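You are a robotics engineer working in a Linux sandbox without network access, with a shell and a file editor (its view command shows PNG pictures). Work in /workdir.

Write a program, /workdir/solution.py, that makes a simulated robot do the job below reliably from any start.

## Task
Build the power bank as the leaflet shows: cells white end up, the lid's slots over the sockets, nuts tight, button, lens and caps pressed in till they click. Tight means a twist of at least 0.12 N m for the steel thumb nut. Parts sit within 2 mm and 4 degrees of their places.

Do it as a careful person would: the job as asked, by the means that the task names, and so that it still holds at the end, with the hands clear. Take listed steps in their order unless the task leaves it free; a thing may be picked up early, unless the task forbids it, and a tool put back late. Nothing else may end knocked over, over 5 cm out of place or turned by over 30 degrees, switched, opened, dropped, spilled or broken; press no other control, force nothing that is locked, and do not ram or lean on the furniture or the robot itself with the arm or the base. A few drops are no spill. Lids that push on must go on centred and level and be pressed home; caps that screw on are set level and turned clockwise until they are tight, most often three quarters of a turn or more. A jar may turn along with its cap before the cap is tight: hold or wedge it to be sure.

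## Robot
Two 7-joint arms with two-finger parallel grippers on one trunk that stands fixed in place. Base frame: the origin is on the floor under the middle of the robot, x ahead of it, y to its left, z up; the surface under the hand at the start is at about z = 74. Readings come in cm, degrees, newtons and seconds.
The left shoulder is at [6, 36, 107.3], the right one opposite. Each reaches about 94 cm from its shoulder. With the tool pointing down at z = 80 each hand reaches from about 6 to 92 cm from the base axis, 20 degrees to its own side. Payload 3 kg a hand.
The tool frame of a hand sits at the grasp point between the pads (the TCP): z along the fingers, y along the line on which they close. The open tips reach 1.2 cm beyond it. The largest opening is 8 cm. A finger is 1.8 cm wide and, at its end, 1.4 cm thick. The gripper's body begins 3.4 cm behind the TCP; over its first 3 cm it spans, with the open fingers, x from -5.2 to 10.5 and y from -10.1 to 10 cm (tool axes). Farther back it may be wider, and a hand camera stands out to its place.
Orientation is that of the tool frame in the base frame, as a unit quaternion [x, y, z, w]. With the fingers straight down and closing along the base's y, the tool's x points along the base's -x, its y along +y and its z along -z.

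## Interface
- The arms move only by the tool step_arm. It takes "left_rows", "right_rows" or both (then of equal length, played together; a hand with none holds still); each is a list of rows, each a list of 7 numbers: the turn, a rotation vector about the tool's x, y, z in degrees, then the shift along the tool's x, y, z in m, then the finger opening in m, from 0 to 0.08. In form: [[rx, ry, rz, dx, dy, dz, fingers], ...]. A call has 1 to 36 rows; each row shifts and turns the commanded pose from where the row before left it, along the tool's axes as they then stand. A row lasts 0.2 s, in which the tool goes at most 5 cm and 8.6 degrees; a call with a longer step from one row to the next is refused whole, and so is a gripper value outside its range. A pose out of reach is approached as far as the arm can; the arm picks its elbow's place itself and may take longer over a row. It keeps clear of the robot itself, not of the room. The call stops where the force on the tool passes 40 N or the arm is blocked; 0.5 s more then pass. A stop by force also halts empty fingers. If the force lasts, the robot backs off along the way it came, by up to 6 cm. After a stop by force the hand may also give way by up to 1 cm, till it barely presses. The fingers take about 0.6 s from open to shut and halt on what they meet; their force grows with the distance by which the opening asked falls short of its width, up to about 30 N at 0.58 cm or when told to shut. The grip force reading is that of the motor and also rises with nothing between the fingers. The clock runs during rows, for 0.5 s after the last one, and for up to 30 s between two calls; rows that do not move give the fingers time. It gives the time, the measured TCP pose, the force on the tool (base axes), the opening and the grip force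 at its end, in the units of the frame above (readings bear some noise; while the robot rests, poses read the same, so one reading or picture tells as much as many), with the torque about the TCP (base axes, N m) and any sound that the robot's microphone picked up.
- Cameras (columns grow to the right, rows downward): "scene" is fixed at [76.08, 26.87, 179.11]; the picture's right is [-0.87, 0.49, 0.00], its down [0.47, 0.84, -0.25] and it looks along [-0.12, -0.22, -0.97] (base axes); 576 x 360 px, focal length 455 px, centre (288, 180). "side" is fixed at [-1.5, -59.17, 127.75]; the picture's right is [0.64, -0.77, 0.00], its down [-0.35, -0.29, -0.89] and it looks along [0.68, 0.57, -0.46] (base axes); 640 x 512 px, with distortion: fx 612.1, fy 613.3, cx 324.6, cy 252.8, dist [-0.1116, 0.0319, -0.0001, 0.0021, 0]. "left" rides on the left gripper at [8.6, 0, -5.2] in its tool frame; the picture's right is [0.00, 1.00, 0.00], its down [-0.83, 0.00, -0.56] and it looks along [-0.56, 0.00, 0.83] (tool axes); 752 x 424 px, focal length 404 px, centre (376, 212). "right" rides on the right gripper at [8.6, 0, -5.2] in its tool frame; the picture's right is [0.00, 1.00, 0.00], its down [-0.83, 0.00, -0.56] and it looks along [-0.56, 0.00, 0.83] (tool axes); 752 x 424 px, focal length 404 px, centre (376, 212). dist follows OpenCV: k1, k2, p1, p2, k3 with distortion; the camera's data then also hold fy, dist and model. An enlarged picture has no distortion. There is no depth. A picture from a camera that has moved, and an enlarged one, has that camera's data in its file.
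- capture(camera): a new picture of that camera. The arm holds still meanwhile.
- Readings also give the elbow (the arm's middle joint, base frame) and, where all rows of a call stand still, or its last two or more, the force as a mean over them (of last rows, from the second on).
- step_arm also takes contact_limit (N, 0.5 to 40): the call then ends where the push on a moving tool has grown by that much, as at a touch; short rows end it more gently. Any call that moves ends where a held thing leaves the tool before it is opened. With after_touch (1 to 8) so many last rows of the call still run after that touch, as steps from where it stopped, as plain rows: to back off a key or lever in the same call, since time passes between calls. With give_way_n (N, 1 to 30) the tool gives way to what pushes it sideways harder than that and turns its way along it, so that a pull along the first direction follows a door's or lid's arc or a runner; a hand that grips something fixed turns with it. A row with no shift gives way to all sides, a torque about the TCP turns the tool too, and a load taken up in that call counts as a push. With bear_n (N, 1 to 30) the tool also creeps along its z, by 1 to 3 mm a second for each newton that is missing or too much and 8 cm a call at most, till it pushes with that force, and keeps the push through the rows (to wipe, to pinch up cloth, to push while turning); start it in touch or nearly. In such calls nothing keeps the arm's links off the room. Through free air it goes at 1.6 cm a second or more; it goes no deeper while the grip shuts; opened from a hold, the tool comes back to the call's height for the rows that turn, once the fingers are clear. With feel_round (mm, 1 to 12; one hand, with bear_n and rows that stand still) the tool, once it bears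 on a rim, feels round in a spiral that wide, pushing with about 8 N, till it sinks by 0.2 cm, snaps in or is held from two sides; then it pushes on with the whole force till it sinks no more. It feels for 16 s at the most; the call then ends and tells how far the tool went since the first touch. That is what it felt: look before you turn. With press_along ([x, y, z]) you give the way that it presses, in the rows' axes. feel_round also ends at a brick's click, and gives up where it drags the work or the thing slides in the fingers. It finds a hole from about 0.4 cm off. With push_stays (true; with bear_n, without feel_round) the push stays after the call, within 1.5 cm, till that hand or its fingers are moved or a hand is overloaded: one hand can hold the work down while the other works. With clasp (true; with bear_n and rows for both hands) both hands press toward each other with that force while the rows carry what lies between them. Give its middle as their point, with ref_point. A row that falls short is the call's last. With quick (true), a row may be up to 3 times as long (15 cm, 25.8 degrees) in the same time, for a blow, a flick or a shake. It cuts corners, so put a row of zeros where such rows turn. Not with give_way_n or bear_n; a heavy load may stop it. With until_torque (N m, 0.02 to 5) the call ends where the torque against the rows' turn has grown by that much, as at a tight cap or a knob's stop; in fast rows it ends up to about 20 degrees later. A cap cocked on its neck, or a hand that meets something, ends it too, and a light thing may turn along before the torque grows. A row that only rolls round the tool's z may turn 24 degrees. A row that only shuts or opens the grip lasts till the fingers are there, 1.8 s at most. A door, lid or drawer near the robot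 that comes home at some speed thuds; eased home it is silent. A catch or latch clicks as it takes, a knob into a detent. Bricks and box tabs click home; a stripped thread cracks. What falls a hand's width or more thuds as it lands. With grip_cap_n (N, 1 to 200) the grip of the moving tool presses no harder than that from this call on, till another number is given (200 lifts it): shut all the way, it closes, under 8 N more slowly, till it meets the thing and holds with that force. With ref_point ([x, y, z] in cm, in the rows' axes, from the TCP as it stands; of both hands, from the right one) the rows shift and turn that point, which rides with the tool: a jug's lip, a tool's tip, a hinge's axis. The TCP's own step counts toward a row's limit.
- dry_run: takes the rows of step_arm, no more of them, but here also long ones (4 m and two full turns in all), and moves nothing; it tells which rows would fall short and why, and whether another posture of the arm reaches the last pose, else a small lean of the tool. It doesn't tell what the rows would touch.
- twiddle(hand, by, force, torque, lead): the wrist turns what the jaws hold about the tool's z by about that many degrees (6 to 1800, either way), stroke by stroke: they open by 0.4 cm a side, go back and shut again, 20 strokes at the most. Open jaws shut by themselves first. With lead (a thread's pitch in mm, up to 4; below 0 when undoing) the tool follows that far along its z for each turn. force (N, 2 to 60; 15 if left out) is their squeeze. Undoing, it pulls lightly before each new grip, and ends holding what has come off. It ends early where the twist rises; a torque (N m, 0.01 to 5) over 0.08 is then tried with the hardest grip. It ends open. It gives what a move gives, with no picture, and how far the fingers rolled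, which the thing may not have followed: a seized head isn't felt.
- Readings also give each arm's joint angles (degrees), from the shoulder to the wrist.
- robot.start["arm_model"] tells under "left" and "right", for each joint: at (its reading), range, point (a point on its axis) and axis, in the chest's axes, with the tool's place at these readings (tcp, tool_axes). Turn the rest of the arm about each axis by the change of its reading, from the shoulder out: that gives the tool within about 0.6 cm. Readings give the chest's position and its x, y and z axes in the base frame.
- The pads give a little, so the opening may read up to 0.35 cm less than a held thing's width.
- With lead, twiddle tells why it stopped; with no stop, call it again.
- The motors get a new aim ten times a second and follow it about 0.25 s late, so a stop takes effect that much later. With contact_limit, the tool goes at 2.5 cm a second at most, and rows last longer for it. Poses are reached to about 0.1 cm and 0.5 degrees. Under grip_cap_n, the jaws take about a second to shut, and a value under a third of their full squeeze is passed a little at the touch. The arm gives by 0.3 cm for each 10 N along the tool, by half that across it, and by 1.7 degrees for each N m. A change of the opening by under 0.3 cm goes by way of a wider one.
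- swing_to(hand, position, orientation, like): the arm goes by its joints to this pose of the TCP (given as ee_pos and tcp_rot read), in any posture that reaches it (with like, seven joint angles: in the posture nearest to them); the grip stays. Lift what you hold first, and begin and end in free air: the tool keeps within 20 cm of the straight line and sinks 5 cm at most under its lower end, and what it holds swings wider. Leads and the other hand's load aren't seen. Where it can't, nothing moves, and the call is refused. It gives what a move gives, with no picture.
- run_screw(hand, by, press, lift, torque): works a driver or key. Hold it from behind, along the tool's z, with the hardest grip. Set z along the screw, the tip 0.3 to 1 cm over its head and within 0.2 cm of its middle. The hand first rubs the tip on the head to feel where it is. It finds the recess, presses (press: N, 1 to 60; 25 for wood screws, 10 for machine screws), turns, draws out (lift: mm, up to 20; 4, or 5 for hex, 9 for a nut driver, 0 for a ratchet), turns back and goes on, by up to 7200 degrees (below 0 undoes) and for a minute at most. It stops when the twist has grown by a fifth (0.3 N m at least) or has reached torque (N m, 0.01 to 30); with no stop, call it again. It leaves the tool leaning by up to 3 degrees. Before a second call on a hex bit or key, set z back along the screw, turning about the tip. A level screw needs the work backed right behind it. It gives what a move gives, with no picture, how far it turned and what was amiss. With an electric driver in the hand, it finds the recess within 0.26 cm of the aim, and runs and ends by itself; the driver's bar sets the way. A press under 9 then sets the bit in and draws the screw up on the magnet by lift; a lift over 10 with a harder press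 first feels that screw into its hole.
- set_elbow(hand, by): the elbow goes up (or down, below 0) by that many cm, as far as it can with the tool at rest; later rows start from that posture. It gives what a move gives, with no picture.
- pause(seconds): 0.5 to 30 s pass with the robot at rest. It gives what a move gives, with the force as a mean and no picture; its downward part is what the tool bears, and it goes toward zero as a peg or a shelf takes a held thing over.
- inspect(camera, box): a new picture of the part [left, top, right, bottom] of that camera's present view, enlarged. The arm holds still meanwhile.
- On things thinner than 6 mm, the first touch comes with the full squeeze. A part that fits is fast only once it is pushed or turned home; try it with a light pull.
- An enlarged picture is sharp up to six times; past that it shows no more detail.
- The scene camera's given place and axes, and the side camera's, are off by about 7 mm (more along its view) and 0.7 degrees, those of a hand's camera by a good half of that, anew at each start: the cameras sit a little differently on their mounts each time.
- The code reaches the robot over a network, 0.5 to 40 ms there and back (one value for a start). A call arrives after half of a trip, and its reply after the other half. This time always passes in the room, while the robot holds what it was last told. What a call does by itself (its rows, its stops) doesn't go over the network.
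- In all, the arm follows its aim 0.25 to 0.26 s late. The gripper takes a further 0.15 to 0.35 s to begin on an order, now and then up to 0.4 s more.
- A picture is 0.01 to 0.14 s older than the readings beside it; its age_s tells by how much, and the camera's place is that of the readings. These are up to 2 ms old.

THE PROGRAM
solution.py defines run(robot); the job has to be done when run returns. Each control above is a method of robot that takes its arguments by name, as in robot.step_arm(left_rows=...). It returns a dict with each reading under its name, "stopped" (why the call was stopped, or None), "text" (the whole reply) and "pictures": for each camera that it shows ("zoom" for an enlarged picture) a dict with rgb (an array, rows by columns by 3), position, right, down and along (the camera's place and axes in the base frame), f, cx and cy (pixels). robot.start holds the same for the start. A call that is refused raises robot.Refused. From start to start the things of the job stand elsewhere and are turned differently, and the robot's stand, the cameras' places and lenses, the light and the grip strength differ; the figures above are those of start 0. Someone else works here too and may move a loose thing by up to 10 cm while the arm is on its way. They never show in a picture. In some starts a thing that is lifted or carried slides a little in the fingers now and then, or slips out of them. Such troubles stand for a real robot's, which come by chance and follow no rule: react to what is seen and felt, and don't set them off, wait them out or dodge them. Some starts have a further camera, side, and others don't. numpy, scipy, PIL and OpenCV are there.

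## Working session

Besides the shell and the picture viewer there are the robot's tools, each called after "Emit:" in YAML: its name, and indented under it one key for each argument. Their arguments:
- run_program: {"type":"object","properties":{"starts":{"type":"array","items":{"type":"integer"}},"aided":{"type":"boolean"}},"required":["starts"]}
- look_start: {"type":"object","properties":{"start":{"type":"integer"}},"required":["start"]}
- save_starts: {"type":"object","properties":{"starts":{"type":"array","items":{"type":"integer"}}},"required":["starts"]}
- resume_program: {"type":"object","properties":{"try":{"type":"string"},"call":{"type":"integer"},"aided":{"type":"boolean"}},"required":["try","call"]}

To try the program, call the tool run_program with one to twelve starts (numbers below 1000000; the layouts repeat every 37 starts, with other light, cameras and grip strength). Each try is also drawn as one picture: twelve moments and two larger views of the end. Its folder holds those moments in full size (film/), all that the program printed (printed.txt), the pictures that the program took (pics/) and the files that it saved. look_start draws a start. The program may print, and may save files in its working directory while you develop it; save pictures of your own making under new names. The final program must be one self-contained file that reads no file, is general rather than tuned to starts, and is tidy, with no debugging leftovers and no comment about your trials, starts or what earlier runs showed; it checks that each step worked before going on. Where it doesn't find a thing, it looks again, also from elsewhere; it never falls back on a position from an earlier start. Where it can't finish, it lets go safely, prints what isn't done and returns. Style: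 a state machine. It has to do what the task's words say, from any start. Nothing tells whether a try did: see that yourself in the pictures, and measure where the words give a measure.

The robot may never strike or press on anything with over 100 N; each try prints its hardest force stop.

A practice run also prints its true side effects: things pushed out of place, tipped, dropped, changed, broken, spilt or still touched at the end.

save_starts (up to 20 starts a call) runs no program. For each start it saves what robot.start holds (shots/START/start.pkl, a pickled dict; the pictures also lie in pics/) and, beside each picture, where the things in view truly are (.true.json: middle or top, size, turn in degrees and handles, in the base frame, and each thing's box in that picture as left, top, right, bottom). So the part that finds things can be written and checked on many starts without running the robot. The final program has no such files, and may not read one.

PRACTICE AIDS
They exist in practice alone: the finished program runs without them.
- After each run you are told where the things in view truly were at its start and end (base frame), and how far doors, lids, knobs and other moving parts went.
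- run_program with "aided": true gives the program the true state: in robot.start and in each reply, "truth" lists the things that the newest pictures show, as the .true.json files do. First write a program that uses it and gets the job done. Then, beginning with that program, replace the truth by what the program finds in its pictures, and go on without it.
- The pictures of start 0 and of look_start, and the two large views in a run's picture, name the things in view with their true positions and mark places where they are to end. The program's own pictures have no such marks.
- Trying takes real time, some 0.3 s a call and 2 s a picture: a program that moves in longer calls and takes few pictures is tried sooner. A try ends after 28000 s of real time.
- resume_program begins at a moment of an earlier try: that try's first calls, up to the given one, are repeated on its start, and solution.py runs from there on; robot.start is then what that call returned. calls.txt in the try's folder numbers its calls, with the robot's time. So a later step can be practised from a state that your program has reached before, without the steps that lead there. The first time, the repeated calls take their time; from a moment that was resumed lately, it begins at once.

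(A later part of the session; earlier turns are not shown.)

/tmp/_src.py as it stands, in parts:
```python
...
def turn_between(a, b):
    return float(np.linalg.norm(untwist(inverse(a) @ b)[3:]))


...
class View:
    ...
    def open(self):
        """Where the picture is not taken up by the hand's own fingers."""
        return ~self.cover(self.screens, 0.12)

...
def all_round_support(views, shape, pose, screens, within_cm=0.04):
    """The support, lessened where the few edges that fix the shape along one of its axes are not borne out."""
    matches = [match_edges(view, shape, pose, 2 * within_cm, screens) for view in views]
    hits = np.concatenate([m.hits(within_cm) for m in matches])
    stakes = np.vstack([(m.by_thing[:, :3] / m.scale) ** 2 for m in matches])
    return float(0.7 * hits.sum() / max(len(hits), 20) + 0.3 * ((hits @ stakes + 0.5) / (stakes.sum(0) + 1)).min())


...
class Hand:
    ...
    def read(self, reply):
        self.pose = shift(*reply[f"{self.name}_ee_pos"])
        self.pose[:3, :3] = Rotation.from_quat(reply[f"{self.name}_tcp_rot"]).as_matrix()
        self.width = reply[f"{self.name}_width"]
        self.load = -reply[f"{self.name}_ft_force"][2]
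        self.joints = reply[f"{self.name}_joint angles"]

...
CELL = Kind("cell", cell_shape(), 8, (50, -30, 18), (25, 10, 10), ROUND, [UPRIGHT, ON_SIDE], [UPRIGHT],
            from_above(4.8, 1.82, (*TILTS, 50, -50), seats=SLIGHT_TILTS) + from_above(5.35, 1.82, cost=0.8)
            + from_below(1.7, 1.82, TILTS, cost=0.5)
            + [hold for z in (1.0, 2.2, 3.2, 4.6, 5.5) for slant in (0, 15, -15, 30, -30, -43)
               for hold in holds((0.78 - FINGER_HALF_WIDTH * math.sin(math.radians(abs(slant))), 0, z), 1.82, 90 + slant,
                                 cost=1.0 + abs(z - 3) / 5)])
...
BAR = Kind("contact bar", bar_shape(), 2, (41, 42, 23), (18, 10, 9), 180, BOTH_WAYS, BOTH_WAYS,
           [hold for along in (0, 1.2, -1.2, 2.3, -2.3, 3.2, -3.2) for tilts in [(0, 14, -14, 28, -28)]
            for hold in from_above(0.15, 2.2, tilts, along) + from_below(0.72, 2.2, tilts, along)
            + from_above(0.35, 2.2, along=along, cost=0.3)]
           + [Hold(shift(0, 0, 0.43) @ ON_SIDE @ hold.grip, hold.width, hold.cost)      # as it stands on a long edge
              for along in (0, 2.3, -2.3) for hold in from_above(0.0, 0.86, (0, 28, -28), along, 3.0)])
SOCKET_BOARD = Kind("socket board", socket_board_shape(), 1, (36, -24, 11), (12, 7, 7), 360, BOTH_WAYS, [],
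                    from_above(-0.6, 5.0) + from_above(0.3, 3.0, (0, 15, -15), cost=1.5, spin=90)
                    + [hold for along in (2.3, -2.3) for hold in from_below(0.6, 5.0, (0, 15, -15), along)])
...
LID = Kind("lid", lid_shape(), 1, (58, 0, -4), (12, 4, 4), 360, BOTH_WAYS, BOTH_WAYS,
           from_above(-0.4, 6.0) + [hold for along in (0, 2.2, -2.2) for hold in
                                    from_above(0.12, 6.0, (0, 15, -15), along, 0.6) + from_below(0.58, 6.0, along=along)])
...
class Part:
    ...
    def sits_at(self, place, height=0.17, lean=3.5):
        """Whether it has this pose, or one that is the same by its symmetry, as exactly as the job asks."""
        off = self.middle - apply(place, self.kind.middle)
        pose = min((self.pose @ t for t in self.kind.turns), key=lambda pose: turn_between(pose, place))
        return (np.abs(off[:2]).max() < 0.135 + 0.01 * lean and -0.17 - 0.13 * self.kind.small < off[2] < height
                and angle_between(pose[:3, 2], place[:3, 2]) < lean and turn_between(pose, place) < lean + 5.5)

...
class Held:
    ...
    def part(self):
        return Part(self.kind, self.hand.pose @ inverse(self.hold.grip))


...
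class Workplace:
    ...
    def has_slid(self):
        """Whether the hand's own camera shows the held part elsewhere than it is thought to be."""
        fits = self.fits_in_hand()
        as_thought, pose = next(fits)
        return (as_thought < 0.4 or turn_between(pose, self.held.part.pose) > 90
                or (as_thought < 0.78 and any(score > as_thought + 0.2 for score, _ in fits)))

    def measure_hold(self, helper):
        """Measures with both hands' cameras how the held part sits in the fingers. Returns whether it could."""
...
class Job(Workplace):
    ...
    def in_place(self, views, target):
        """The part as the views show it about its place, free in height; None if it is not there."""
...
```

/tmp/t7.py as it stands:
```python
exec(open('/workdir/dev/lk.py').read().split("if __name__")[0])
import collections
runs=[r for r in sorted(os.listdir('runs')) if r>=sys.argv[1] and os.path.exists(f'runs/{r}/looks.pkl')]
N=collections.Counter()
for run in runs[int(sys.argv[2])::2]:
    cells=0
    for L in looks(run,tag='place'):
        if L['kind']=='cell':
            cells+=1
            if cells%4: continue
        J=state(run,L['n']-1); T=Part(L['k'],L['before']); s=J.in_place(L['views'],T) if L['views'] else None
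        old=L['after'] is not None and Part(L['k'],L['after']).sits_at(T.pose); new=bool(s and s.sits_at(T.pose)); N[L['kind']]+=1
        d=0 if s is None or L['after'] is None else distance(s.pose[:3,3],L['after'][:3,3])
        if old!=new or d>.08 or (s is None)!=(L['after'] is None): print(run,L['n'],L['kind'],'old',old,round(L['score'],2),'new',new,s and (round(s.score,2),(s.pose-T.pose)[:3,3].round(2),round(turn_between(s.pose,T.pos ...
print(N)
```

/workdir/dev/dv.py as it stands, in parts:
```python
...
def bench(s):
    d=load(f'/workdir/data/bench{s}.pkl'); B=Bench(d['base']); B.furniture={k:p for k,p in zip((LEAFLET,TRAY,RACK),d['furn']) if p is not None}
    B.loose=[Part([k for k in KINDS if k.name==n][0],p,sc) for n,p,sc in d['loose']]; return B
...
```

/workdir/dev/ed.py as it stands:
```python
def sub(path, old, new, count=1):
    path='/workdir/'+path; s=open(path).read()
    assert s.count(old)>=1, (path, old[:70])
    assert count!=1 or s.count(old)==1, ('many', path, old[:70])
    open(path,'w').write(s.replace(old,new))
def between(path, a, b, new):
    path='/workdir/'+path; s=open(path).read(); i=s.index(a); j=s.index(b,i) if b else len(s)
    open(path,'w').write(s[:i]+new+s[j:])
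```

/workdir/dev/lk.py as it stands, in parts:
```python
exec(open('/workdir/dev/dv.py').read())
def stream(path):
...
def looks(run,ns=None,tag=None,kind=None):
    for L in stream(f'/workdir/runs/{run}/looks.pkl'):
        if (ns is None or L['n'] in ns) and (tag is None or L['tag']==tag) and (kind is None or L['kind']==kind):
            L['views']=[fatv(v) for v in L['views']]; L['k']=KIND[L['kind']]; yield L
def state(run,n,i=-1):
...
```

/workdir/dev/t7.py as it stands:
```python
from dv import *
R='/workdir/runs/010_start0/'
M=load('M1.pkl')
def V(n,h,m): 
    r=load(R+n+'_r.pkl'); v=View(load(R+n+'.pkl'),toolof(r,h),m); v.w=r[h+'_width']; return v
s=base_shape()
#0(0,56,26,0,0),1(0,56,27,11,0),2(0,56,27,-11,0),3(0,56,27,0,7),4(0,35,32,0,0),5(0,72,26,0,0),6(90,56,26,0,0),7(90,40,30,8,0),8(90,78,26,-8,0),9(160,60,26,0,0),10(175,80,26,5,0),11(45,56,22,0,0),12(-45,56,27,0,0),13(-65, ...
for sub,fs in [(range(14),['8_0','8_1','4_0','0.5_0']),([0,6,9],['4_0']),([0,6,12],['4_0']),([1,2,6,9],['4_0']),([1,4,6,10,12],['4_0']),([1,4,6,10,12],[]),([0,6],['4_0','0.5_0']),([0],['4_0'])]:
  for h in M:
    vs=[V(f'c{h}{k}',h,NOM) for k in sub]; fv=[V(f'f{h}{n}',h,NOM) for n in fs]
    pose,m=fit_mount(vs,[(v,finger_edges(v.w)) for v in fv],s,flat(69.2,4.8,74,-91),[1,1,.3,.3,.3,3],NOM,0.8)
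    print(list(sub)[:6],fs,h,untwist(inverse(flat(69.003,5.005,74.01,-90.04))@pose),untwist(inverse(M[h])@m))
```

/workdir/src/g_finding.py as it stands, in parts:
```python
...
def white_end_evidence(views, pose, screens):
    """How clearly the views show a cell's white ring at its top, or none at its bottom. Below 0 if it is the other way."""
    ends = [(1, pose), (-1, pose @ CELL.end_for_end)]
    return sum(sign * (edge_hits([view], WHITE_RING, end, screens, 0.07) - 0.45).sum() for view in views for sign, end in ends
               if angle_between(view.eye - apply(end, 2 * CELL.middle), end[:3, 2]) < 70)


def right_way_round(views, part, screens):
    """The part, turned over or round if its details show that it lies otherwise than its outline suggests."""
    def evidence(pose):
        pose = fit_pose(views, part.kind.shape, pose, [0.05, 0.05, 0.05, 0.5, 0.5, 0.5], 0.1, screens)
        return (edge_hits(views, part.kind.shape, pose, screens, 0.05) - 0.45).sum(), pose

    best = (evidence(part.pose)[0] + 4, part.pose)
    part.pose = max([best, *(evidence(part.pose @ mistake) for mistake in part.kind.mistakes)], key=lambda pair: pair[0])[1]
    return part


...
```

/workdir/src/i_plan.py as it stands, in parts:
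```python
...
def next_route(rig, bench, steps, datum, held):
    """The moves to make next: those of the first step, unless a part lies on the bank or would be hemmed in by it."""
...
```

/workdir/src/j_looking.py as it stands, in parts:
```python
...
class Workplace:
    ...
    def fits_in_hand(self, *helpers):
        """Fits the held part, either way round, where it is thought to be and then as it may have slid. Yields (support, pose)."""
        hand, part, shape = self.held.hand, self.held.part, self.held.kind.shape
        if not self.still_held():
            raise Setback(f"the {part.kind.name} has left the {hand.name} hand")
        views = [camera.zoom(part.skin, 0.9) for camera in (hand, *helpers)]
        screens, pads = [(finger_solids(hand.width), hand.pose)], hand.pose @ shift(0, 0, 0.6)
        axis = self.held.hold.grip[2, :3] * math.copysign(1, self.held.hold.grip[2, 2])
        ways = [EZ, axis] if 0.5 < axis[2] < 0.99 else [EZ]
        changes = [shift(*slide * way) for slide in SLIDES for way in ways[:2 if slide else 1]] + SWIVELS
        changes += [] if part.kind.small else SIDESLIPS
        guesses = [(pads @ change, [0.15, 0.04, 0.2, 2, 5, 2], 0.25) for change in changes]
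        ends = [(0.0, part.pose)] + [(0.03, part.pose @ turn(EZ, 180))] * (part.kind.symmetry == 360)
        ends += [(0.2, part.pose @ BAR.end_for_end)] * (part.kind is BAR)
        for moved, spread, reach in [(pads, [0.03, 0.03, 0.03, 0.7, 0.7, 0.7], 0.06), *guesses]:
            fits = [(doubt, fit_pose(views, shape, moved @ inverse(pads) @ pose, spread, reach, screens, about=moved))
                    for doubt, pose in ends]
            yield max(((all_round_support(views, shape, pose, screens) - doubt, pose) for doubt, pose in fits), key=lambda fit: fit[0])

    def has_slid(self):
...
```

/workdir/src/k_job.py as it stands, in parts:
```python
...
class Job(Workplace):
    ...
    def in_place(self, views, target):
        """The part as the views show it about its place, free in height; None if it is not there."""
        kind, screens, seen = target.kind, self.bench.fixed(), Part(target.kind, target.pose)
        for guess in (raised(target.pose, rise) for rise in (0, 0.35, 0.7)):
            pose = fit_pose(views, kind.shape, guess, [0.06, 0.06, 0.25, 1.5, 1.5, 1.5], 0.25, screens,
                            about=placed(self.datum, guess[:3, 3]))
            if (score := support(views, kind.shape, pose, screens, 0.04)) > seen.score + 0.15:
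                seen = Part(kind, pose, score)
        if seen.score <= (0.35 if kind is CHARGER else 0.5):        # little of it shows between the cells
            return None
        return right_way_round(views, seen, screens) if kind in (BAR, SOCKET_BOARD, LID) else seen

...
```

```bash
cd /workdir && export OMP_NUM_THREADS=1 && python3 - <<'E'
import sys; sys.path.insert(0,'/workdir/dev')
from ed import *
sub('src/g_finding.py','''    best = (evidence(part.pose)[0] + 4, part.pose)
    part.pose = max([best, *(evidence(part.pose @ mistake) for mistake in part.kind.mistakes)], key=lambda pair: pair[0])[1]
    return part
''','''    if part.kind is not CELL:
        best = (evidence(part.pose)[0] + 4, part.pose)
        part.pose = max([best, *(evidence(part.pose @ mistake) for mistake in part.kind.mistakes)], key=lambda pair: pair[0])[1]
    elif white_end_evidence(views, part.pose, screens) < -6:
        part.pose = part.pose @ CELL.end_for_end
    return part
''')
sub('src/k_job.py','if kind in (BAR, SOCKET_BOARD, LID) else seen','if kind in (CELL, BAR, SOCKET_BOARD, LID) else seen')
sub('src/j_looking.py','''            yield max(((all_round_support(views, shape, pose, screens) - doubt, pose) for doubt, pose in fits), key=lambda fit: fit[0])
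''','''            score, pose = max(((all_round_support(views, shape, pose, screens) - doubt, pose) for doubt, pose in fits), key=lambda fit: fit[0])
            yield score, right_way_round(views, Part(CELL, pose), screens).pose if part.kind is CELL and score > 0.45 else pose
''')
E
cat dev/lk.py | head -60; W=170 dev/lg 055_start354 700 770 | head -70
```

```text
exec(open('/workdir/dev/dv.py').read())
def stream(path):
    with open(path,'rb') as f:
        while True:
            try: yield pickle.load(f)
            except EOFError: return
def fatv(o):
    v=View(dict(o,rgb=cv2.imdecode(np.frombuffer(o['png'],np.uint8),1)),o['tool'],o['mount'],[(finger_solids(o['width']),o['tool'])]); v.width=o['width']; return v
def looks(run,ns=None,tag=None,kind=None):
    for L in stream(f'/workdir/runs/{run}/looks.pkl'):
        if (ns is None or L['n'] in ns) and (tag is None or L['tag']==tag) and (kind is None or L['kind']==kind):
            L['views']=[fatv(v) for v in L['views']]; L['k']=KIND[L['kind']]; yield L
def state(run,n,i=-1):
    import io
    g={f'k{i}':k for i,k in enumerate(KINDS)}; g.update({f's{i}':k.shape for i,k in enumerate(KINDS)}); g.update({f'step{i}':s for i,s in enumerate(STEPS)}); g.update(BASE=BASE,TRAY=TRAY,RACK=RACK,LEAFLET=LEAFLET)
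    class R:
        Refused=KeyError
        start=dict(pictures={h:dict(f=403.7,cx=376,cy=212,rgb=np.zeros((424,752,3))) for h in('left','right')},**{h+k:v for h in('left','right') for k,v in(('_ee_pos',[42,40,108]),('_tcp_rot',[0,1,0,0]),('_width',8),('_ft_force',[0,0,0]),('_joint angles',[0]*7))})
    J=Job(R); g.update(rig=J.rig,left=J.rig.left,right=J.rig.right)
    class U(pickle.Unpickler):
        def persistent_load(s,k): return globals()[k[6:]] if k.startswith('class:') else g[k]
    m,name,blob=[x for x in stream(f'/workdir/runs/{run}/states.pkl') if x[0]<=n][i]
    d=U(io.BytesIO(blob)).load(); J.__dict__.update(d['job'])
    for h in J.rig.hands: h.__dict__.update(d['hands'][h.name])
    return J
if __name__=='__main__' and len(sys.argv)>1 and sys.argv[0].endswith('lk.py'):
    ims=[]
    for a in sys.argv[1:]:
        run,ns=a.split(':')
        for L in looks(run,list(map(int,ns.split(',')))):
            for v in L['views']: ims.append(label(overlay(v,[(L['k'].shape,L['before'] if L['after'] is None else L['after'])],gain=1.2),f"{run[-3:]} #{L['n']} {L['tag']} {L['score']:.2f}"))
    grid(ims,2 if len(ims)<=4 else 3,scale=.8 if len(ims)<=4 else .62)
 #700 1121s swin R0 60.05,-16.40,23.52 err[13. 5.53 0.02] F[-0.5 0.6 0.2] w1.72 q21,11,-1,119,0,50,-40 
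 #702 1124s step R12 77.30,-9.14,15.22 err[-0.03 -0.15 -0.04] F[-0.1 0.1 -0.6] w1.72 q21,51,0,68,0,62,-39 
 look#703 hand cell score 0.99 moved [-0.05 -0. 0.01 -0.03 0.46 0. ]
 as thought 0.99 
== #703 1124s cpu432 enter cell(6)
 #704 1126s step R3 77.30,-9.14,15.24 err[-0.03 -0.15 -0.02] F[-0.2 -0. -0.6] w1.72 q21,51,0,68,0,62,-39 
 #705 1127s step R2 77.28,-8.98,15.24 err[-0.05 0.01 -0.02] F[-0.3 0.2 -0.2] w1.72 q21,51,0,67,0,62,-39 
 #706 1130s step R14 77.26,-8.98,9.29 err[-0.07 0.01 -0.02] F[-0.1 0.3 -1.1] w1.72 q21,56,0,67,-1,57,-39 cl4.0 
 #707 1132s step R2 77.28,-8.99,9.31 err[-0.05 0. -0. ] F[-0.4 0.1 -0.9] w1.72 q21,56,0,67,-1,57,-39 cl4.0 
 #708 1133s step R4 77.30,-8.99,8.94 err[-0.03 0. 0.05] F[0.2 0.5 -0.5] w1.72 q21,56,0,67,-1,57,-39 cl4.0 
 #709 1135s step R3 77.30,-8.99,8.95 err[-0.03 0. 0.06] F[0. -0.2 -0.1] w3.24 q21,56,0,67,-1,57,-39 
 #710 1136s step R2 77.37,-8.90,9.86 err[0.04 0.09 -0.03] F[0.5 0. 0.4] w3.24 q21,56,0,67,-1,58,-39 
 #711 1137s step R4 77.35,-8.91,12.93 err[0.02 0.08 0.04] F[-0.1 -0.2 0.1] w3.24 q20,53,0,67,-1,60,-39 
== #711 1137s cpu432 check cell(6)
 look#712 place cell score 0.99 moved [-0.06 -0.05 -0. -0.09 0.12 -0. ]
== #712 1137s cpu432 choose cell(7)
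== #712 1137s cpu432 plan cell(7)
 route ('cell', '+y', ([85.72, 6.43, 74.88])) pickLt31y-161o3.22^0.00c3.9 > hand_overRt97y-14o3.02^0.00c7.3 > carryRt0y75o3.22^1.25c3.4
== #712 1137s cpu433 pick cell(7)
 #713 1139s step R2 77.27,-8.97,18.58 err[-0.06 0.02 -0.13] F[0.3 -0.5 -0.9] w3.24 q20,49,1,66,-1,65,-39 
 #714 1143s swin R0 41.99,-47.97,34.03 err[-35.34 -38.98 15.32] F[-0.1 -0.4 0.3] w3.24 q-18,-30,-1,147,0,63,-18 
 #716 1145s step R5 41.99,-47.97,34.03 err[-0.01 0.03 0.03] F[-0. -0. 0.] w3.24 q-18,-30,-1,147,0,63,-18 
 #717 1147s swin L0 67.13,23.58,25.99 err[25.13 -24.42 -8.01] F[0. 0.6 0.6] w8.0 q24,11,-12,120,-12,34,-72 
 #719 1154s step L15 85.15,6.16,10.26 err[0.07 -0.06 0.06] F[-0.1 0.1 -0.5] w3.29 q25,64,-3,60,-30,36,-116 
 look#720 hover cell score 0.86 moved [0.02 0. 0.01 -0.01 0.02 0.1 ]
 #721 1155s step L3 85.15,6.17,10.27 err[0.05 -0.06 0.07] F[0.3 -0.1 0.1] w3.29 q25,64,-3,60,-30,36,-116 
 #722 1159s step L17 85.20,6.27,2.20 err[0.1 0.04 0.06] F[0.3 -0.5 0.2] w3.29 q24,75,-4,51,-30,34,-114 cl4.0 
 #723 1161s step L5 85.23,6.24,1.64 err[0.13 0.01 -0. ] F[-0. -0.4 0.6] w3.29 q24,76,-4,49,-30,34,-115 cl4.0 
 #724 1162s step L2 85.13,6.27,1.63 err[0.03 0.04 -0.01] F[-0.8 0.5 0.4] w3.29 q24,76,-4,50,-30,34,-114 cl4.0 
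 #725 1164s step L1 85.14,6.28,1.63 err[0.04 0.05 -0.01] F[-0.1 0.1 -0. ] w1.74 q24,76,-4,50,-30,34,-114 {'grip_cap_n': 25.0} 
 #726 1166s step L3 85.12,6.27,2.79 err[0.02 0.04 -0.05] F[0.3 0.4 -0.5] w1.74 q24,74,-4,52,-30,34,-114 
 #727 1167s step L4 85.15,6.19,10.23 err[0.05 -0.04 0.03] F[0.8 0.3 -0.3] w1.74 q26,64,-5,60,-27,36,-117 
== #727 1167s cpu433 plan cell(7)
 route ('cell', '+x~16', ([52. , -2. , 96.41])) hand_overRt97y-15o3.02^0.00c7.4 > carryRt0y75o3.22^1.25c3.4
== #727 1167s cpu433 hand_over cell(7)
 #729 1176s step L36 54.53,-0.40,22.20 err[-0.01 0.08 0.02] F[-0.3 -0.3 -0.1] w1.74 q13,16,16,137,144,64,-108 
 #730 1178s step L6 51.65,-1.00,22.32 err[-0.02 0.1 -0. ] F[-0.2 -0. -0.4] w1.74 q11,18,18,141,145,77,-96 
 #731 1182s swin R0 45.25,-14.44,29.65 err[3.25 33.56 -4.35] F[0.6 -0.7 -0.2] w3.24 q15,-11,-6,164,127,80,-84 
 #733 1184s step R6 45.28,-14.45,20.59 err[0.07 0. 0. ] F[0.1 0.2 -0.5] w3.03 q14,10,-7,161,126,93,-96 
 #734 1186s step R6 48.60,-8.38,21.50 err[0.07 -0.02 0.02] F[0.3 0.1 -0.1] w3.03 q19,12,-2,154,136,87,-94 
 look#736 two cell score 0.73 moved [-0.02 -0.03 0. -0.05 -0.06 -0.07]
 as thought 0.71 True in tool [0.04 -0.01 0.02 0.09 0.05 0.02]
 #737 1189s step R4 49.25,-6.98,21.69 err[0.02 0.01 -0.01] F[-0.1 0.1 -0.1] w3.03 q20,12,-1,152,138,86,-93 
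 #738 1192s step R12 50.47,-4.78,22.01 err[0.06 0.03 0. ] F[0.5 0.2 0.2] w3.03 q21,14,1,148,140,83,-93 cl3.0 
 #739 1193s step R2 50.40,-4.85,22.00 err[-0.01 -0.04 -0.01] F[0. 0.3 0.3] w3.03 q21,14,1,148,140,83,-93 cl3.0 
 #740 1195s step R1 50.36,-4.82,21.98 err[-0.05 -0.01 -0.03] F[-0. -0. 0.2] w1.73 q21,14,1,149,140,83,-93 {'grip_cap_n': 25.0} 
 #741 1197s step L3 51.65,-1.01,22.34 err[-0.02 0.09 0.02] F[-0. 0. 0.] w3.01 q11,18,18,141,145,77,-96 
 #742 1198s step L3 50.91,0.25,22.19 err[-0.05 0.05 0.06] F[-0.9 -0.8 -0.2] w3.01 q10,17,17,144,144,78,-96 
 #743 1199s step L2 46.72,8.04,21.02 err[0.03 -0. 0.03] F[-0.1 0.3 0.4] w3.01 q5,12,13,156,136,86,-96 
 #744 1200s step L2 46.67,8.04,28.93 err[-0.02 -0. 0. ] F[0.9 0.3 -0.7] w3.01 q6,-5,14,159,138,78,-85 
 #745 1204s swin L0 42.07,48.00,34.04 err[-4.62 39.96 5.11] F[-1.1 -1.1 0.3] w3.01 q-18,-30,0,147,0,63,-18 
 #747 1206s step L5 42.07,47.98,34.02 err[0.07 -0.02 0.02] F[0. -0.2 -0.1] w3.01 q-18,-30,0,147,0,63,-18 
== #747 1206s cpu434 plan cell(7)
 route ('cell', '+z', ([77.35, -11.06, 78.34])) carryRt0y75o3.22^1.21c3.3
== #747 1206s cpu434 carry cell(7)
 #749 1213s step R29 77.25,-11.11,15.37 err[-0.09 -0.01 0.02] F[0.3 0.2 -0. ] w1.73 q33,51,-21,70,18,62,-64 
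 look#750 hand cell score 0.76 moved [-0.03 -0.09 -0.02 -0.5 0.11 0.01]
 as thought 0.74 
== #750 1213s cpu434 enter cell(7)
 #751 1215s step R3 77.25,-11.11,15.39 err[-0.09 -0.01 0.04] F[-0.2 -0.2 -0. ] w1.7 q33,51,-21,70,18,62,-64 
 #752 1216s step R2 77.36,-11.05,15.37 err[0.02 0.05 0.02] F[0.2 -0.1 -0.1] w1.73 q33,51,-21,70,18,62,-64 
 #753 1220s step R15 77.37,-11.17,9.35 err[0.03 -0.07 0.02] F[-0.1 0.2 0.2] w1.74 q32,56,-19,70,19,57,-64 cl4.0 
 #754 1221s step R2 77.36,-11.02,9.31 err[0.02 0.08 -0.02] F[0. 0.2 0.1] w1.74 q32,56,-19,70,19,57,-64 cl4.0 
 #755 1222s step R2 77.36,-11.03,9.29 err[0.02 0.07 -0.04] F[-0.7 -0.8 -0.4] w1.74 q32,56,-19,70,19,57,-64 cl4.0 
 #756 1223s step R2 77.36,-11.02,9.29 err[0.02 0.08 -0.04] F[0.2 -0.4 0. ] w1.74 q32,56,-19,70,19,57,-64 cl4.0 
 #757 1224s step R2 77.33,-11.08,9.31 err[-0.01 0.02 -0.02] F[0.4 0.5 0. ] w1.74 q32,56,-19,70,19,57,-64 cl4.0 
 #758 1225s step R4 77.33,-11.07,8.92 err[-0.01 0.03 0.03] F[-0.4 -0.9 -1.1] w1.72 q33,57,-20,70,20,57,-65 cl4.0 
 #759 1227s step R3 77.33,-11.07,8.93 err[-0.01 0.03 0.04] F[0.1 -0.3 0.1] w3.22 q33,57,-20,70,20,57,-65 
 #760 1228s step R2 77.36,-11.09,9.86 err[0.02 0.01 -0.03] F[0.3 -0.2 0.1] w3.22 q33,56,-20,70,20,58,-65 
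 #761 1230s step R4 77.34,-11.10,12.99 err[-0. -0. 0.1] F[0.2 0.1 0.5] w3.22 q33,53,-21,70,19,60,-64 
```

```bash
cd /workdir && export OMP_NUM_THREADS=1 && cat > /tmp/t14.py <<'E'
exec(open('/workdir/dev/lk.py').read().split("if __name__")[0])
import time
run='055_start354'
def desc(route): return route and ' > '.join(f"{m.name}{m.hand.name[0].upper()}" for m in route)
for n in (736,750):
    L=next(looks(run,[n])); V=L['views']; J=state(run,n); h=J.held.hand
    h.pose=V[0].tool; h.width=V[0].width; h.zoom=lambda *a:V[0]; J.rig.drops=0
    class O: zoom=staticmethod(lambda *a:V[-1])
    t=time.time()
    if len(V)==1: print(n,'has_slid',J.has_slid())
    before=J.held.part.pose
    print(n,'measured',J.measure_hold(O) if len(V)>1 else J.measure_hold(O),round(turn_between(before,J.held.part.pose)),round(time.time()-t,1))
    t=time.time(); print(desc(next_route(J.rig,J.bench,J.steps,J.datum,J.held)),round(time.time()-t,1))
L=[l for l in looks(run,tag='place',kind='cell')][-1]; J=state(run,L['n']-1); T=Part(CELL,L['before']); s=J.in_place(L['views'],T); print(L['n'],s.score,s.sits_at(T.pose),round(turn_between(s.pose,T.pose)))
s.sure=True; J.held=None; J.bench.loose.append(s); t=time.time(); print(desc(next_route(J.rig,J.bench,J.steps,J.datum,None)),round(time.time()-t,1))
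E
python3 /tmp/t14.py; cat src/i_plan.py | sed -n 1,400p
```

```text
736 measured True 180 0.9
hand_overR > put_downR > pickR > carryR 0.7
750 has_slid True
750 measured True 180 0.7
hand_overL > put_downL > pickR > carryR 0.5
762 0.7297179102897644 False 179
dragR 4.9
# ----------------------------------------------------------------------------------------------
# The leaflet's steps, and the search for the cheapest run of moves that gets a part to its place
# ----------------------------------------------------------------------------------------------

@dataclass(eq=False)
class Step:
    kind: Kind
    place: tuple        # in the base's frame
    entry: float        # how far over its place the part begins to fit closely
    drop: float         # from how far over its place it may be let go
    stand: float        # how far over its place it may be when it meets something, and still be rightly entered


LID_SEAT = 8.87
BANK_ROOM = Shape().block(0, 0, 0, 12, 9.8, 6.2)
STEPS = [
    *(Step(CELL, (k * CELL_PITCH, y, 1.1), 1.5, 1.3, 0.5) for y in (ROW_Y, -ROW_Y) for k in (-1.5, 1.5, -0.5, 0.5)),
    Step(CHARGER, (0, 0, 1.1), 2.05, 1.45, 0.5),
    *(Step(BAR, (0, y, 7.03), 0.8, 0.85, 0.3) for y in (ROW_Y, -ROW_Y)),
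    Step(SOCKET_BOARD, (0, 0, 7.89), 2.4, 1.3, 0.5),
    Step(SLEEVE, (0, 0, 1.1), 7.0, 0.1, 0.18),
    Step(LID, (0, 0, LID_SEAT), 1.45, 0.75, 0.3),
    *(Step(NUT, (x, 0, LID_SEAT + 0.72), 0.75, 0.3, 0.64) for x in (-STUD_X, STUD_X)),
    Step(BUTTON, (-1.3, 1.7, 9.13), 0.5, 0.15, 0.24),
    Step(LENS, (1.3, 1.7, 9.03), 0.6, 0.15, 0.3),
    *(Step(CAP, (x, -1.7, 9.1), 0.52, 0.15, 0.24) for x in (-1.3, 1.3)),
]
FITS = [(0.7, 0.35, 0.0), (0.45, 0.15, 0.7), (0.22, 0.08, 2.0)]     # a finger's gap, its margin, and their cost
SHUT = [(0.0, 0.12, 0.0)]
BODY_MARGINS = [(1.0, 0.0), (0.5, 1.5), (0.25, 4.0)]                # the gripper's margin, and its cost
MAX_TILT, MAX_SLOPE, MAX_LEAN = 52, 20, 10
HAND_OVER_COST, PUT_DOWN_COST, SNATCH_COST, DRAG_COST = 4.0, 3.0, 14.0, 32.0
AWKWARD = 25.0          # the cost from which it may pay to move a neighbour away first
MEETING_POINT = np.array([52.0, -2.0, TABLE + 14])


@dataclass(eq=False)
class Held:
    hand: Hand
    kind: Kind
    hold: Hold

    @property
    def part(self):
        return Part(self.kind, self.hand.pose @ inverse(self.hold.grip))


@dataclass(eq=False)
class Move:
    name: str
    cost: float
    hand: Hand
    tool: np.ndarray        # the hand's pose at the moment that matters
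    opening: float
    part: Part              # and the part's
    result: object          # a Held, a loose Part, or None where the plan ends
    rise: float = 0.0       # how far over that pose the fingers have to stay
    slide: np.ndarray = None    # the level stretch that the hand makes at the end of its way down
    hold: Hold = None       # the one that it was planned with


def hover_over(tool):
    """The pose over this one at which the fingers are above every loose thing."""
    return raised(tool, max(4.0, TABLE + 10.2 - tool[2, 3]))


def leaned_out(hand, tool, most=MAX_LEAN):
    """The pose turned a little about the fingertips so that the arm reaches it more easily."""
    tips = apply(tool, (0, 0, FINGER_TIP))
    angle = min(2.7 * (hand.stretch(tool) - MAX_STRETCH + 1.2), most)
    return shift(*tips) @ leaning(tipped(hand.heading(tips), angle)) @ shift(*-tips) @ tool


class Site:
    """The surroundings of a point on the table."""

    def __init__(self, things, centre, radius=12):
        self.things = things
        self.fine, self.coarse = Relief(things, centre, radius, 0.05), Relief(things, centre, radius + 28, 0.25)

    def stance(self, hand, tool, width, drop=0.0, fits=FITS):
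        """The best (cost, opening, rise) with which a hand fits at a pose, or at most `drop` over it. None if it can't."""
        fingers = []
        for gap, margin, cost in fits:
            opening = min(width + 2 * gap, MAX_OPENING)
            rise = max(self.fine.intrusion(apply(tool, finger_points(width, opening)), margin) + 0.1, 0.0)
            fingers += [(cost, opening, rise)] * int(rise <= drop)
            if not rise:
                break
        body = body_points(hand, tool) if fingers else None
        for margin, extra in BODY_MARGINS if fingers else []:
            if (least := self.coarse.intrusion(body, margin) + 0.15) <= drop:
                return min((cost + extra + 2.5 * max(rise, least), opening, max(rise, least)) for cost, opening, rise in fingers)
        return None


def cheapest(moves):
    return min(filter(None, moves), key=lambda move: move.cost, default=None)


class Planner:
    """Plans for parts of one kind: to a step's place or, with no step, out of the way to a bare patch of the table."""

    def __init__(self, rig, things, kind, step=None, place=None):
        self.rig, self.things, self.kind, self.step, self.place = rig, things, kind, step, place
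        self.site, self.seat = cache(self.site), cache(self.seat)

    def site(self, part, radius=12):
        """The surroundings of a loose part, or with None those of the step's place."""
        if part is None:
            return Site(self.things, self.place[:3, 3])
        return Site([thing for thing in self.things if thing[1] is not part.pose], part.middle, radius)

    def strain(self, hand, tool, max_slope=MAX_SLOPE):
        """How awkward a pose near the table is for a hand, or None if it won't do."""
        tilt, slope = angle_between(tool[:3, 2], -EZ), abs(90 - angle_between(tool[:3, 1], EZ))
        if tilt > MAX_TILT or slope > max_slope or not hand.reaches(tool):
            return None
        return tilt / 30 + slope / 10 + 0.25 * max(0.0, hand.stretch(tool) - 66) + abs(hand.roll(tool)) / 200

    def at(self, name, site, hand, hold, part, pose, result, drop=0.0):
        """The move in which a hand has this hold on a part at a pose, or None."""
        tool = pose @ hold.grip
        if tool[2, 2] > -0.5:
            return None
        if name == "pick" and hand.stretch(tool) > MAX_STRETCH - 1.2:
            tool = leaned_out(hand, tool)
        strain = self.strain(hand, tool, MAX_SLOPE * (1 + hold.rough))
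        if strain is None or not (stance := site.stance(hand, tool, hold.width, drop)):
            return None
        cost, opening, rise = stance
        cost += 3 * hold.width * abs(tool[2, 1]) * (name == "pick" and abs(pose[2, 2]) > 0.999)     # the pads would meet it askew
        if name == "pick" and rise:
            tool, rise = raised(tool, rise), 0.0
            result = Held(hand, self.kind, replace(hold, grip=inverse(pose) @ tool))
        slide = np.zeros(3)
        if name == "pick" and self.kind is SLEEVE and hold.width < 1 and abs(pose[2, 2]) < 0.9:     # a finger goes into the lying tube
            slide = 2.4 * unit((part.middle - tool[:3, 3]) @ pose[:3, 2] * pose[:3, 2] * [1, 1, 0])
            if not (hand.reaches(mouth := shift(*-slide) @ tool) and site.stance(hand, mouth, hold.width)):
                return None
        return Move(name, strain + cost, hand, tool, opening, part or Part(self.kind, pose), result, rise, slide, hold)

    def pick(self, part, hand, hold):
        site, held, best = self.site(part), Held(hand, self.kind, hold), None
        sunk = float(np.clip(site.fine.intrusion(part.skin, 0), 0, 0.12))       # it may have been seen a little too low
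        drop = 0.3 if abs(part.pose[2, 2]) < 0.9 else sunk
        moves = filter(None, (self.at("pick", site, hand, hold, part, part.pose @ t, held, drop) for t in self.kind.turns))
        for move in sorted(moves, key=lambda move: move.cost):
            if best is None or move.cost + hold.cost < best.cost:
                move.cost += hold.cost + 3 * part.hidden((hover_over(move.tool) @ hand.mount)[:3, 3], site.things)
                best = cheapest([best, move])
        return best

    def easy_to_pick(self, part, limit):
        return any((move := self.pick(part, hand, hold)) and move.cost < limit
                   for hold in sorted(self.kind.holds, key=lambda hold: hold.cost) if hold.cost < limit
                   for hand in self.rig.hands)

    def seat(self, hand, hold, target=None):
        if not self.step or not hold.seats:
            return None
        poses = [self.place @ t for t in self.kind.turns] if target is None else [target.pose]
        drop = self.step.drop + (0 if hold in self.kind.holds else 0.25)     # a hold as it turned out gets some leeway
        return cheapest(self.at("carry", self.site(None), hand, hold, None, pose, None, drop) for pose in poses)

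    @cached_property
    def relief(self):
        return table_relief(self.things)

    @cached_property
    def free_site(self):
        """The middle of the widest bare patch of table that both hands reach, and its surroundings."""
        relief, spots = self.relief, np.array(list(itertools.product(range(40, 66), range(-26, 22))), float)
        column, row = np.round((spots - relief.corner) / relief.pitch).astype(int).T
        low, tall = (cv2.distanceTransform(np.uint8(relief.widened[0] < height), cv2.DIST_L2, 5)[row, column] * relief.pitch
                     for height in (0.1, 3.5))
        room = 2 * np.minimum(low, 4.5 + self.kind.size / 2) + np.minimum(tall, 14)
        spot = spots[np.argmax(room - 0.1 * np.linalg.norm(spots - (52, -4), axis=1))]
        return spot, Site(self.things, spot)

    def put_down(self, held, rest):
        spot, site = self.free_site
        steady, rough = any(rest is park for park in self.kind.parks), held.hold.rough
        parts = [Part(self.kind, self.kind.resting(rest, *spot, TABLE, yaw), 1.0, sure=steady, leeway=0.25 * self.kind.size * rough)
                 for yaw in range(0, 360, 15)]
        move = cheapest(self.at("put_down", site, held.hand, held.hold, part, part.pose, part if self.step and not rough else None,
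                                0.6 if rough else 0.15) for part in parts if site.fine.intrusion(part.skin, 1.0) < 0.05)
        if move:
            move.cost += PUT_DOWN_COST + 2 * (not steady)
        return move

    def hand_over(self, held, hold):
        giver, taker = held.hand, self.rig.other(held.hand)
        own, other = ((round(h.width, 2), min(h.width + 1.2, MAX_OPENING)) for h in (held.hold, hold))
        grips = [grip for t in self.kind.turns if (grip := t @ hold.grip)[:3, 2] @ held.hold.grip[:3, 2] < 0.05]
        grips.sort(key=lambda grip: 2 * grip[:3, 2] @ held.hold.grip[:3, 2] - grip[:3, 0] @ held.hold.grip[:3, 0])
        for grip in grips[:5:2] if len(grips) > 4 else grips:
            if not grippers_clash(inverse(held.hold.grip) @ grip, own, other):
                apart = angle_between(grip[:3, 2], held.hold.grip[:3, 2])
                across = giver.side * (grip[:3, 2] - held.hold.grip[:3, 2])
                level = frame(MEETING_POINT, EY, -EX) @ inverse(frame(self.kind.middle, across, held.hold.grip[:3, 0]))
                moves = []
                for angle in range(0, 360, 15):
                    pose = shift(*MEETING_POINT) @ turn(EY, angle) @ shift(*-MEETING_POINT) @ level
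                    tools = [(giver, pose @ held.hold.grip), (taker, pose @ grip)]
                    if all(tool[2, 2] < 0.15 and abs(tool[0, 2]) < 0.6 and abs(hand.roll(tool)) < 130 for hand, tool in tools):
                        rise = max(0.0, *(self.relief.shortfall(body_points(hand, tool @ shift(0, 0, -back)), LOW_HEIGHT)
                                          for hand, tool in tools for back in (0, 11)))
                        if all(hand.reaches(raised(tool, rise)) for hand, tool in tools):
                            cost = sum(abs(tool_yaw(tool)) / 150 + abs(tool[0, 2]) for _, tool in tools) + (180 - apart) / 60
                            moves.append(Move("hand_over", HAND_OVER_COST + hold.cost + cost + rise / 20, taker, raised(pose @ grip, rise),
                                              other[1], Part(self.kind, raised(pose, rise)), Held(taker, self.kind, hold), hold=hold))
                if moves:
                    return cheapest(moves)
        return None

    def snatch(self, part, site=None, step=15, tilts=TILTS):
        """The best way to get hold of a part anyhow, square to it or not, so as to take it to the bare patch."""
        site, skin, options = site or self.site(part), part.skin, []
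        closings = [turn(EZ, yaw_of(part.pose) + yaw)[:3, 1] for yaw in range(0, 180, step)]
        closings += [axis for axis in part.pose[:3, :3].T if 0.05 < abs(axis[2]) < 0.6]
        for closing, share in itertools.product(closings, (0, 0.2, -0.2) if self.kind.small else (0, 0.18, -0.18, 0.33, -0.33)):
            level = frame(part.middle, EZ - closing[2] * closing, np.cross(closing, EZ)) @ shift(share * self.kind.size)
            points = apply(inverse(level), skin)
            points = points[np.abs(points[:, 0]) < FINGER_HALF_WIDTH + 0.1]
            if not len(points) or points[:, 0].min() > -0.3 or points[:, 0].max() < 0.3:
                continue
            _, ys, zs = points[points[:, 2] > points[:, 2].max() - 2.4 + 2.5 * abs(closing[2])].T
            faces = zs[ys < ys.min() + 0.15], zs[ys > ys.max() - 0.15]
            width, height = round(np.ptp(ys), 1), min(face.min() + 0.6 * np.ptp(face) for face in faces)
            between = inverse(part.pose) @ level @ shift(0, (ys.min() + ys.max()) / 2, height)
            skew, span = min((angle_between(way * closing, axis), span)
                             for axis, span in zip(part.pose[:3, :3].T, self.kind.extent) for way in (1, -1))
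            cornered = self.kind.broad and (skew > 20 or span > max(width + 0.3, 2.5))      # such a pinch squeezes it away
            extra = SNATCH_COST + 3 * abs(share) + 0.04 * skew * (self.kind.symmetry > ROUND) + 0.3 * max(width - self.kind.breadth, 0)
            widest = 2.5 * self.kind.breadth if self.kind.small else 4.4 - 4 * abs(share) if self.kind is BAR else MAX_OPENING - 0.5
            if width < widest and not cornered:
                options += [Hold(between @ plain.grip, width, plain.cost + extra, lay=placed(part.pose, 0))
                            for plain in from_above(-0.38, width, tilts)]
        best = None
        for hold, hand in itertools.product(sorted(options, key=lambda hold: hold.cost), self.rig.hands):
            held = Held(hand, self.kind, hold)
            if (best is None or hold.cost < best.cost) and (move := self.at("pick", site, hand, hold, part, part.pose, held, 0.36)):
                move.cost += hold.cost
                best = cheapest([best, move])
        return best

    def presses(self, site, part):
        """Poses in which a hand can rest its shut fingertips on a part, as (cost, hand, pose, lever), best first."""
        found = []
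        outward = min(self.rig.hands, key=lambda hand: distance(hand.shoulder, part.middle)).heading(part.middle)
        leans = [-EZ, *(tipped(outward + heading, tilt) for tilt in (12, 24, 36, 48) for heading in range(0, 360, 45)),
                 *(tipped(outward + heading, tilt) for tilt in (30, 39, 42, 45, 51) for heading in (-10, 0, 10))]
        levers = [np.zeros(3)]
        if self.kind in (BAR, LID, CHARGER):
            spans = sorted((part.pose[:3, :3] * self.kind.extent).T, key=np.linalg.norm)
            levers = [a * spans[2] + b * spans[1] for a in (0, 0.18, -0.18, 0.37, -0.37) for b in (0, 0.3, -0.3)]
        points = [np.r_[(part.middle + lever)[:2], top_of([part.body], (part.middle + lever)[None])[0]] for lever in levers]
        for direction, yaw in itertools.product(leans, np.arange(0, 360, 22.5)):
            tool = pointing((0, 0, 0), direction, yaw + (yaw_of(part.pose) if direction[2] == -1 else outward))
            tips = apply(tool, finger_points(0.0, 0.0))
            lowest = tips[tips[:, 2] < tips[:, 2].min() + 0.02].mean(0)
            for hand, (lever, point) in itertools.product(self.rig.hands, zip(levers, points)):
                if (strain := self.strain(hand, pose := placed(tool, point - lowest))) is not None:
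                    found.append((strain + 0.3 * math.hypot(*lever) + 2 * abs(lever @ part.pose[:3, 1]) * (self.kind is BAR), hand, pose, lever))
        fitting = (press for press in sorted(found, key=lambda press: press[0]) if site.stance(*press[1:3], 0.0, fits=SHUT))
        return list(itertools.islice(fitting, 60))

    def drag(self, part):
        """Slides a flat part under the fingertips toward where it can be gripped, one or two straight legs away."""
        site, skin = self.site(part, 26), part.skin
        presses = self.presses(site, part)
        stuck = max(site.fine.intrusion(skin, 0), 0) + 0.1
        rest = max(self.kind.rests, key=lambda rest: rest[2, :3] @ part.pose[2, :3])
        heading = yaw_of(part.pose @ inverse(rest))

        def legs(start, step, lengths):
            for way in (turn(EZ, heading + angle)[:3, 0] for angle in range(0, 360, step)):
                free = itertools.takewhile(lambda t: site.fine.intrusion(skin + start + t * way, 0) < stuck, np.arange(0.5, 20, 0.5))
                yield from (t * way for t in free if t in lengths)

        @cache
        def ending(x, y):
            end = Part(self.kind, self.kind.resting(rest, part.middle[0] + x, part.middle[1] + y, TABLE, heading))
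            if site.fine.intrusion(end.skin, 0.7) > 0.05:
                return math.inf
            move = self.snatch(end, site, 45, (0, 28, -28)) if self.kind is not SLEEVE else cheapest(
                self.at("pick", site, hand, hold, end, end.pose @ t, None)
                for hand, hold, t in itertools.product(self.rig.hands, SLEEVE.holds, SLEEVE.turns))
            return move.cost if move else math.inf

        @cache
        def sliding(*slide):
            for cost, hand, tool, _ in sorted(presses, key=lambda press: press[0] - 0.2 * press[3] @ unit(slide)):
                if all(hand.reaches(pose) and site.stance(hand, pose, 0.0, fits=SHUT)
                       for pose in (shift(*(t * np.array(slide))) @ tool for t in (1, 0.6, 0.3))):
                    return Move("drag", DRAG_COST + cost, hand, tool, 0.0, part, None, slide=np.array(slide))
            return None

        firsts = [np.zeros(3), *legs(np.zeros(3), 45, (3, 6, 9))] if presses else []
        ways = [(0.15 * (np.linalg.norm(first) + np.linalg.norm(second)) + first.any(), first if first.any() else second, first + second)
                for first in firsts for second in legs(first, 15, (3, 4.5, 6, 9, 12, 15, 18))]
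        least, best = math.inf, None
        for effort, slide, whole in sorted(ways, key=lambda way: way[0]):
            if effort < least and (cost := effort + ending(*np.round(whole[:2] / 1.5) * 1.5)) < least and (move := sliding(*slide)):
                least, best = cost, move
        return best

    def outlook(self, node):
        """A lower bound of what it still costs to get a part in."""
        if node is None:
            return 0.0
        move = isinstance(node, Held) and self.seat(node.hand, node.hold)
        return min(move.cost if move else math.inf, self.least + PUT_DOWN_COST * isinstance(node, Held))

    @cached_property
    def plainest_seat(self):
        holds = sorted(self.kind.holds, key=lambda hold: hold.cost)
        return cheapest(self.seat(hand, hold) for hold in holds for hand in self.rig.hands)

    @property
    def least(self):
        return self.plainest_seat.cost if self.plainest_seat else 0.0

    def options(self, node):
        """What may follow on a node, as (its least cost, what it leads to, the function that works it out)."""
        if isinstance(node, Part):
            for hand, hold in itertools.product(self.rig.hands, self.kind.holds):
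                yield hold.cost + self.outlook(Held(hand, self.kind, hold)), (hand, hold), partial(self.pick, node, hand, hold)
            if any(pose is node.pose for _, pose in self.things):
                yield SNATCH_COST + PUT_DOWN_COST + self.least, node, partial(self.snatch, node)
                yield DRAG_COST, None, partial(self.drag, node)
        elif node.hold.rough:
            yield PUT_DOWN_COST + self.least, None, partial(self.put_down, node, node.hold.lay)
        else:
            yield 0.0, None, partial(self.seat, node.hand, node.hold)
            for k, rest in enumerate(self.kind.rests):
                yield PUT_DOWN_COST + self.least, k if self.step else None, partial(self.put_down, node, rest)
            for hold in self.kind.holds:
                held = Held(self.rig.other(node.hand), self.kind, hold)
                yield HAND_OVER_COST + hold.cost + self.outlook(held), (held.hand, hold), partial(self.hand_over, node, hold)

    def route(self, starts):
        """The cheapest moves from one of these nodes (loose parts, or a held one) to the place, or None."""
        queue, reached, order = [], set(), itertools.count()

        def offer(node, spent, moves):
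            for bound, key, work_out in self.options(node):
                heapq.heappush(queue, (spent + bound, next(order), spent, moves, key, work_out))

        for start in starts:
            offer(start, 0.0, [])
        while queue:
            _, _, spent, moves, key, work_out = heapq.heappop(queue)
            if key in reached:
                continue
            if work_out is None and key is None:
                return moves
            if work_out is None:
                reached.add(key)
                offer(moves[-1].result, spent, moves)
            elif move := work_out():
                spent += move.cost
                heapq.heappush(queue, (spent + self.outlook(move.result), next(order), spent, [*moves, move], key, None))
        return None


def next_route(rig, bench, steps, datum, held):
    """The moves to make next: those of the first step, unless a part lies on the bank or would be hemmed in by it."""
    def planner(kind, without=None):
        things = bench.things(but=without)
        if kind is steps[0].kind:
            return Planner(rig, things, kind, steps[0], datum @ shift(*steps[0].place))
        return Planner(rig, things, kind)

    def route_for(parts):
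        def cost(route):
            return sum(move.cost for move in route) if route else math.inf

        best = planner(parts[0].kind).route(parts)
        gaps = {other: min(distance(other.middle, part.middle) for part in parts)
                for other in bench.loose if other not in parts and other.kind.parks}
        for other in sorted(gaps, key=gaps.get)[:3] if cost(best) > AWKWARD else []:
            if gaps[other] < 15 and (then := cost(planner(parts[0].kind, other).route(parts))) < cost(best) - PUT_DOWN_COST:
                if cost(aside := Planner(rig, bench.things(), other.kind).route([other])) + then < cost(best):
                    return aside
        return best

    def doomed(part):
        before = list(itertools.takewhile(lambda step: step.kind is not part.kind, steps))
        if part.doomed is None:
            later = [other.body for other in bench.loose if KINDS.index(other.kind) >= KINDS.index(part.kind)]
            bank = [(step.kind.shape, datum @ shift(*step.place)) for step in before]
            part.doomed = (distance(part.middle[:2], datum[:2, 3]) < 22 and (part.kind.small or part.kind is BAR)
                           and not Planner(rig, bench.fixed() + bank + later, part.kind).easy_to_pick(part, 4.5))
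        return part.doomed and any(not step.kind.small for step in before)

    if held:
        return planner(held.kind).route([held])
    on_bank = [part for part in bench.loose if BANK_ROOM.holds_any(apply(inverse(datum), part.skin), 0)]
```

```bash
cd /workdir && export OMP_NUM_THREADS=1 && (python3 /tmp/t7.py 055 0 > /tmp/o0.txt 2>&1 & python3 /tmp/t7.py 055 1 > /tmp/o1.txt 2>&1; wait); cat /tmp/o0.txt /tmp/o1.txt; mkdir -p backup/c0425 && cp src/*.py backup/c0425/ && cat src/*.py > solution.py && python3 -m pyflakes solution.py 2>&1 | head; awk 'length>140' solution.py | wc -l; wc solution.py; grep -n "print(\|open(\|truth\|pickle" solution.py
```

```text
055_start353 512 charging board old True 0.63 new True (0.61, array([-0.07, -0.01, -0.11]), 1)
055_start357 768 cap old True 0.8 new False (0.78, array([ 0.03, -0.11,  0.18]), 2)
Counter({'nut': 30, 'cap': 17, 'cell': 12, 'contact bar': 12, 'button': 10, 'charging board': 6, 'socket board': 6, 'sleeve': 6, 'lid': 5, 'lens': 5})
055_start354 762 cell old True 0.73 new False (0.73, array([-0.04, -0.09,  6.66]), 179)
Counter({'nut': 36, 'cap': 21, 'cell': 12, 'contact bar': 12, 'button': 12, 'charging board': 6, 'socket board': 6, 'sleeve': 6, 'lid': 6, 'lens': 6})
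python3.13: No module named pyflakes
3
  2646  16797 139846 solution.py
479:    def open(self):
2638:            print(f"Stopped because {self.trouble}. Not put in: {', '.join(f'{n} x {name}' for name, n in left.items())}.")
2640:            print(f"Not sure to be done: {flaw}.")
2642:            print("The power bank is built.")
```

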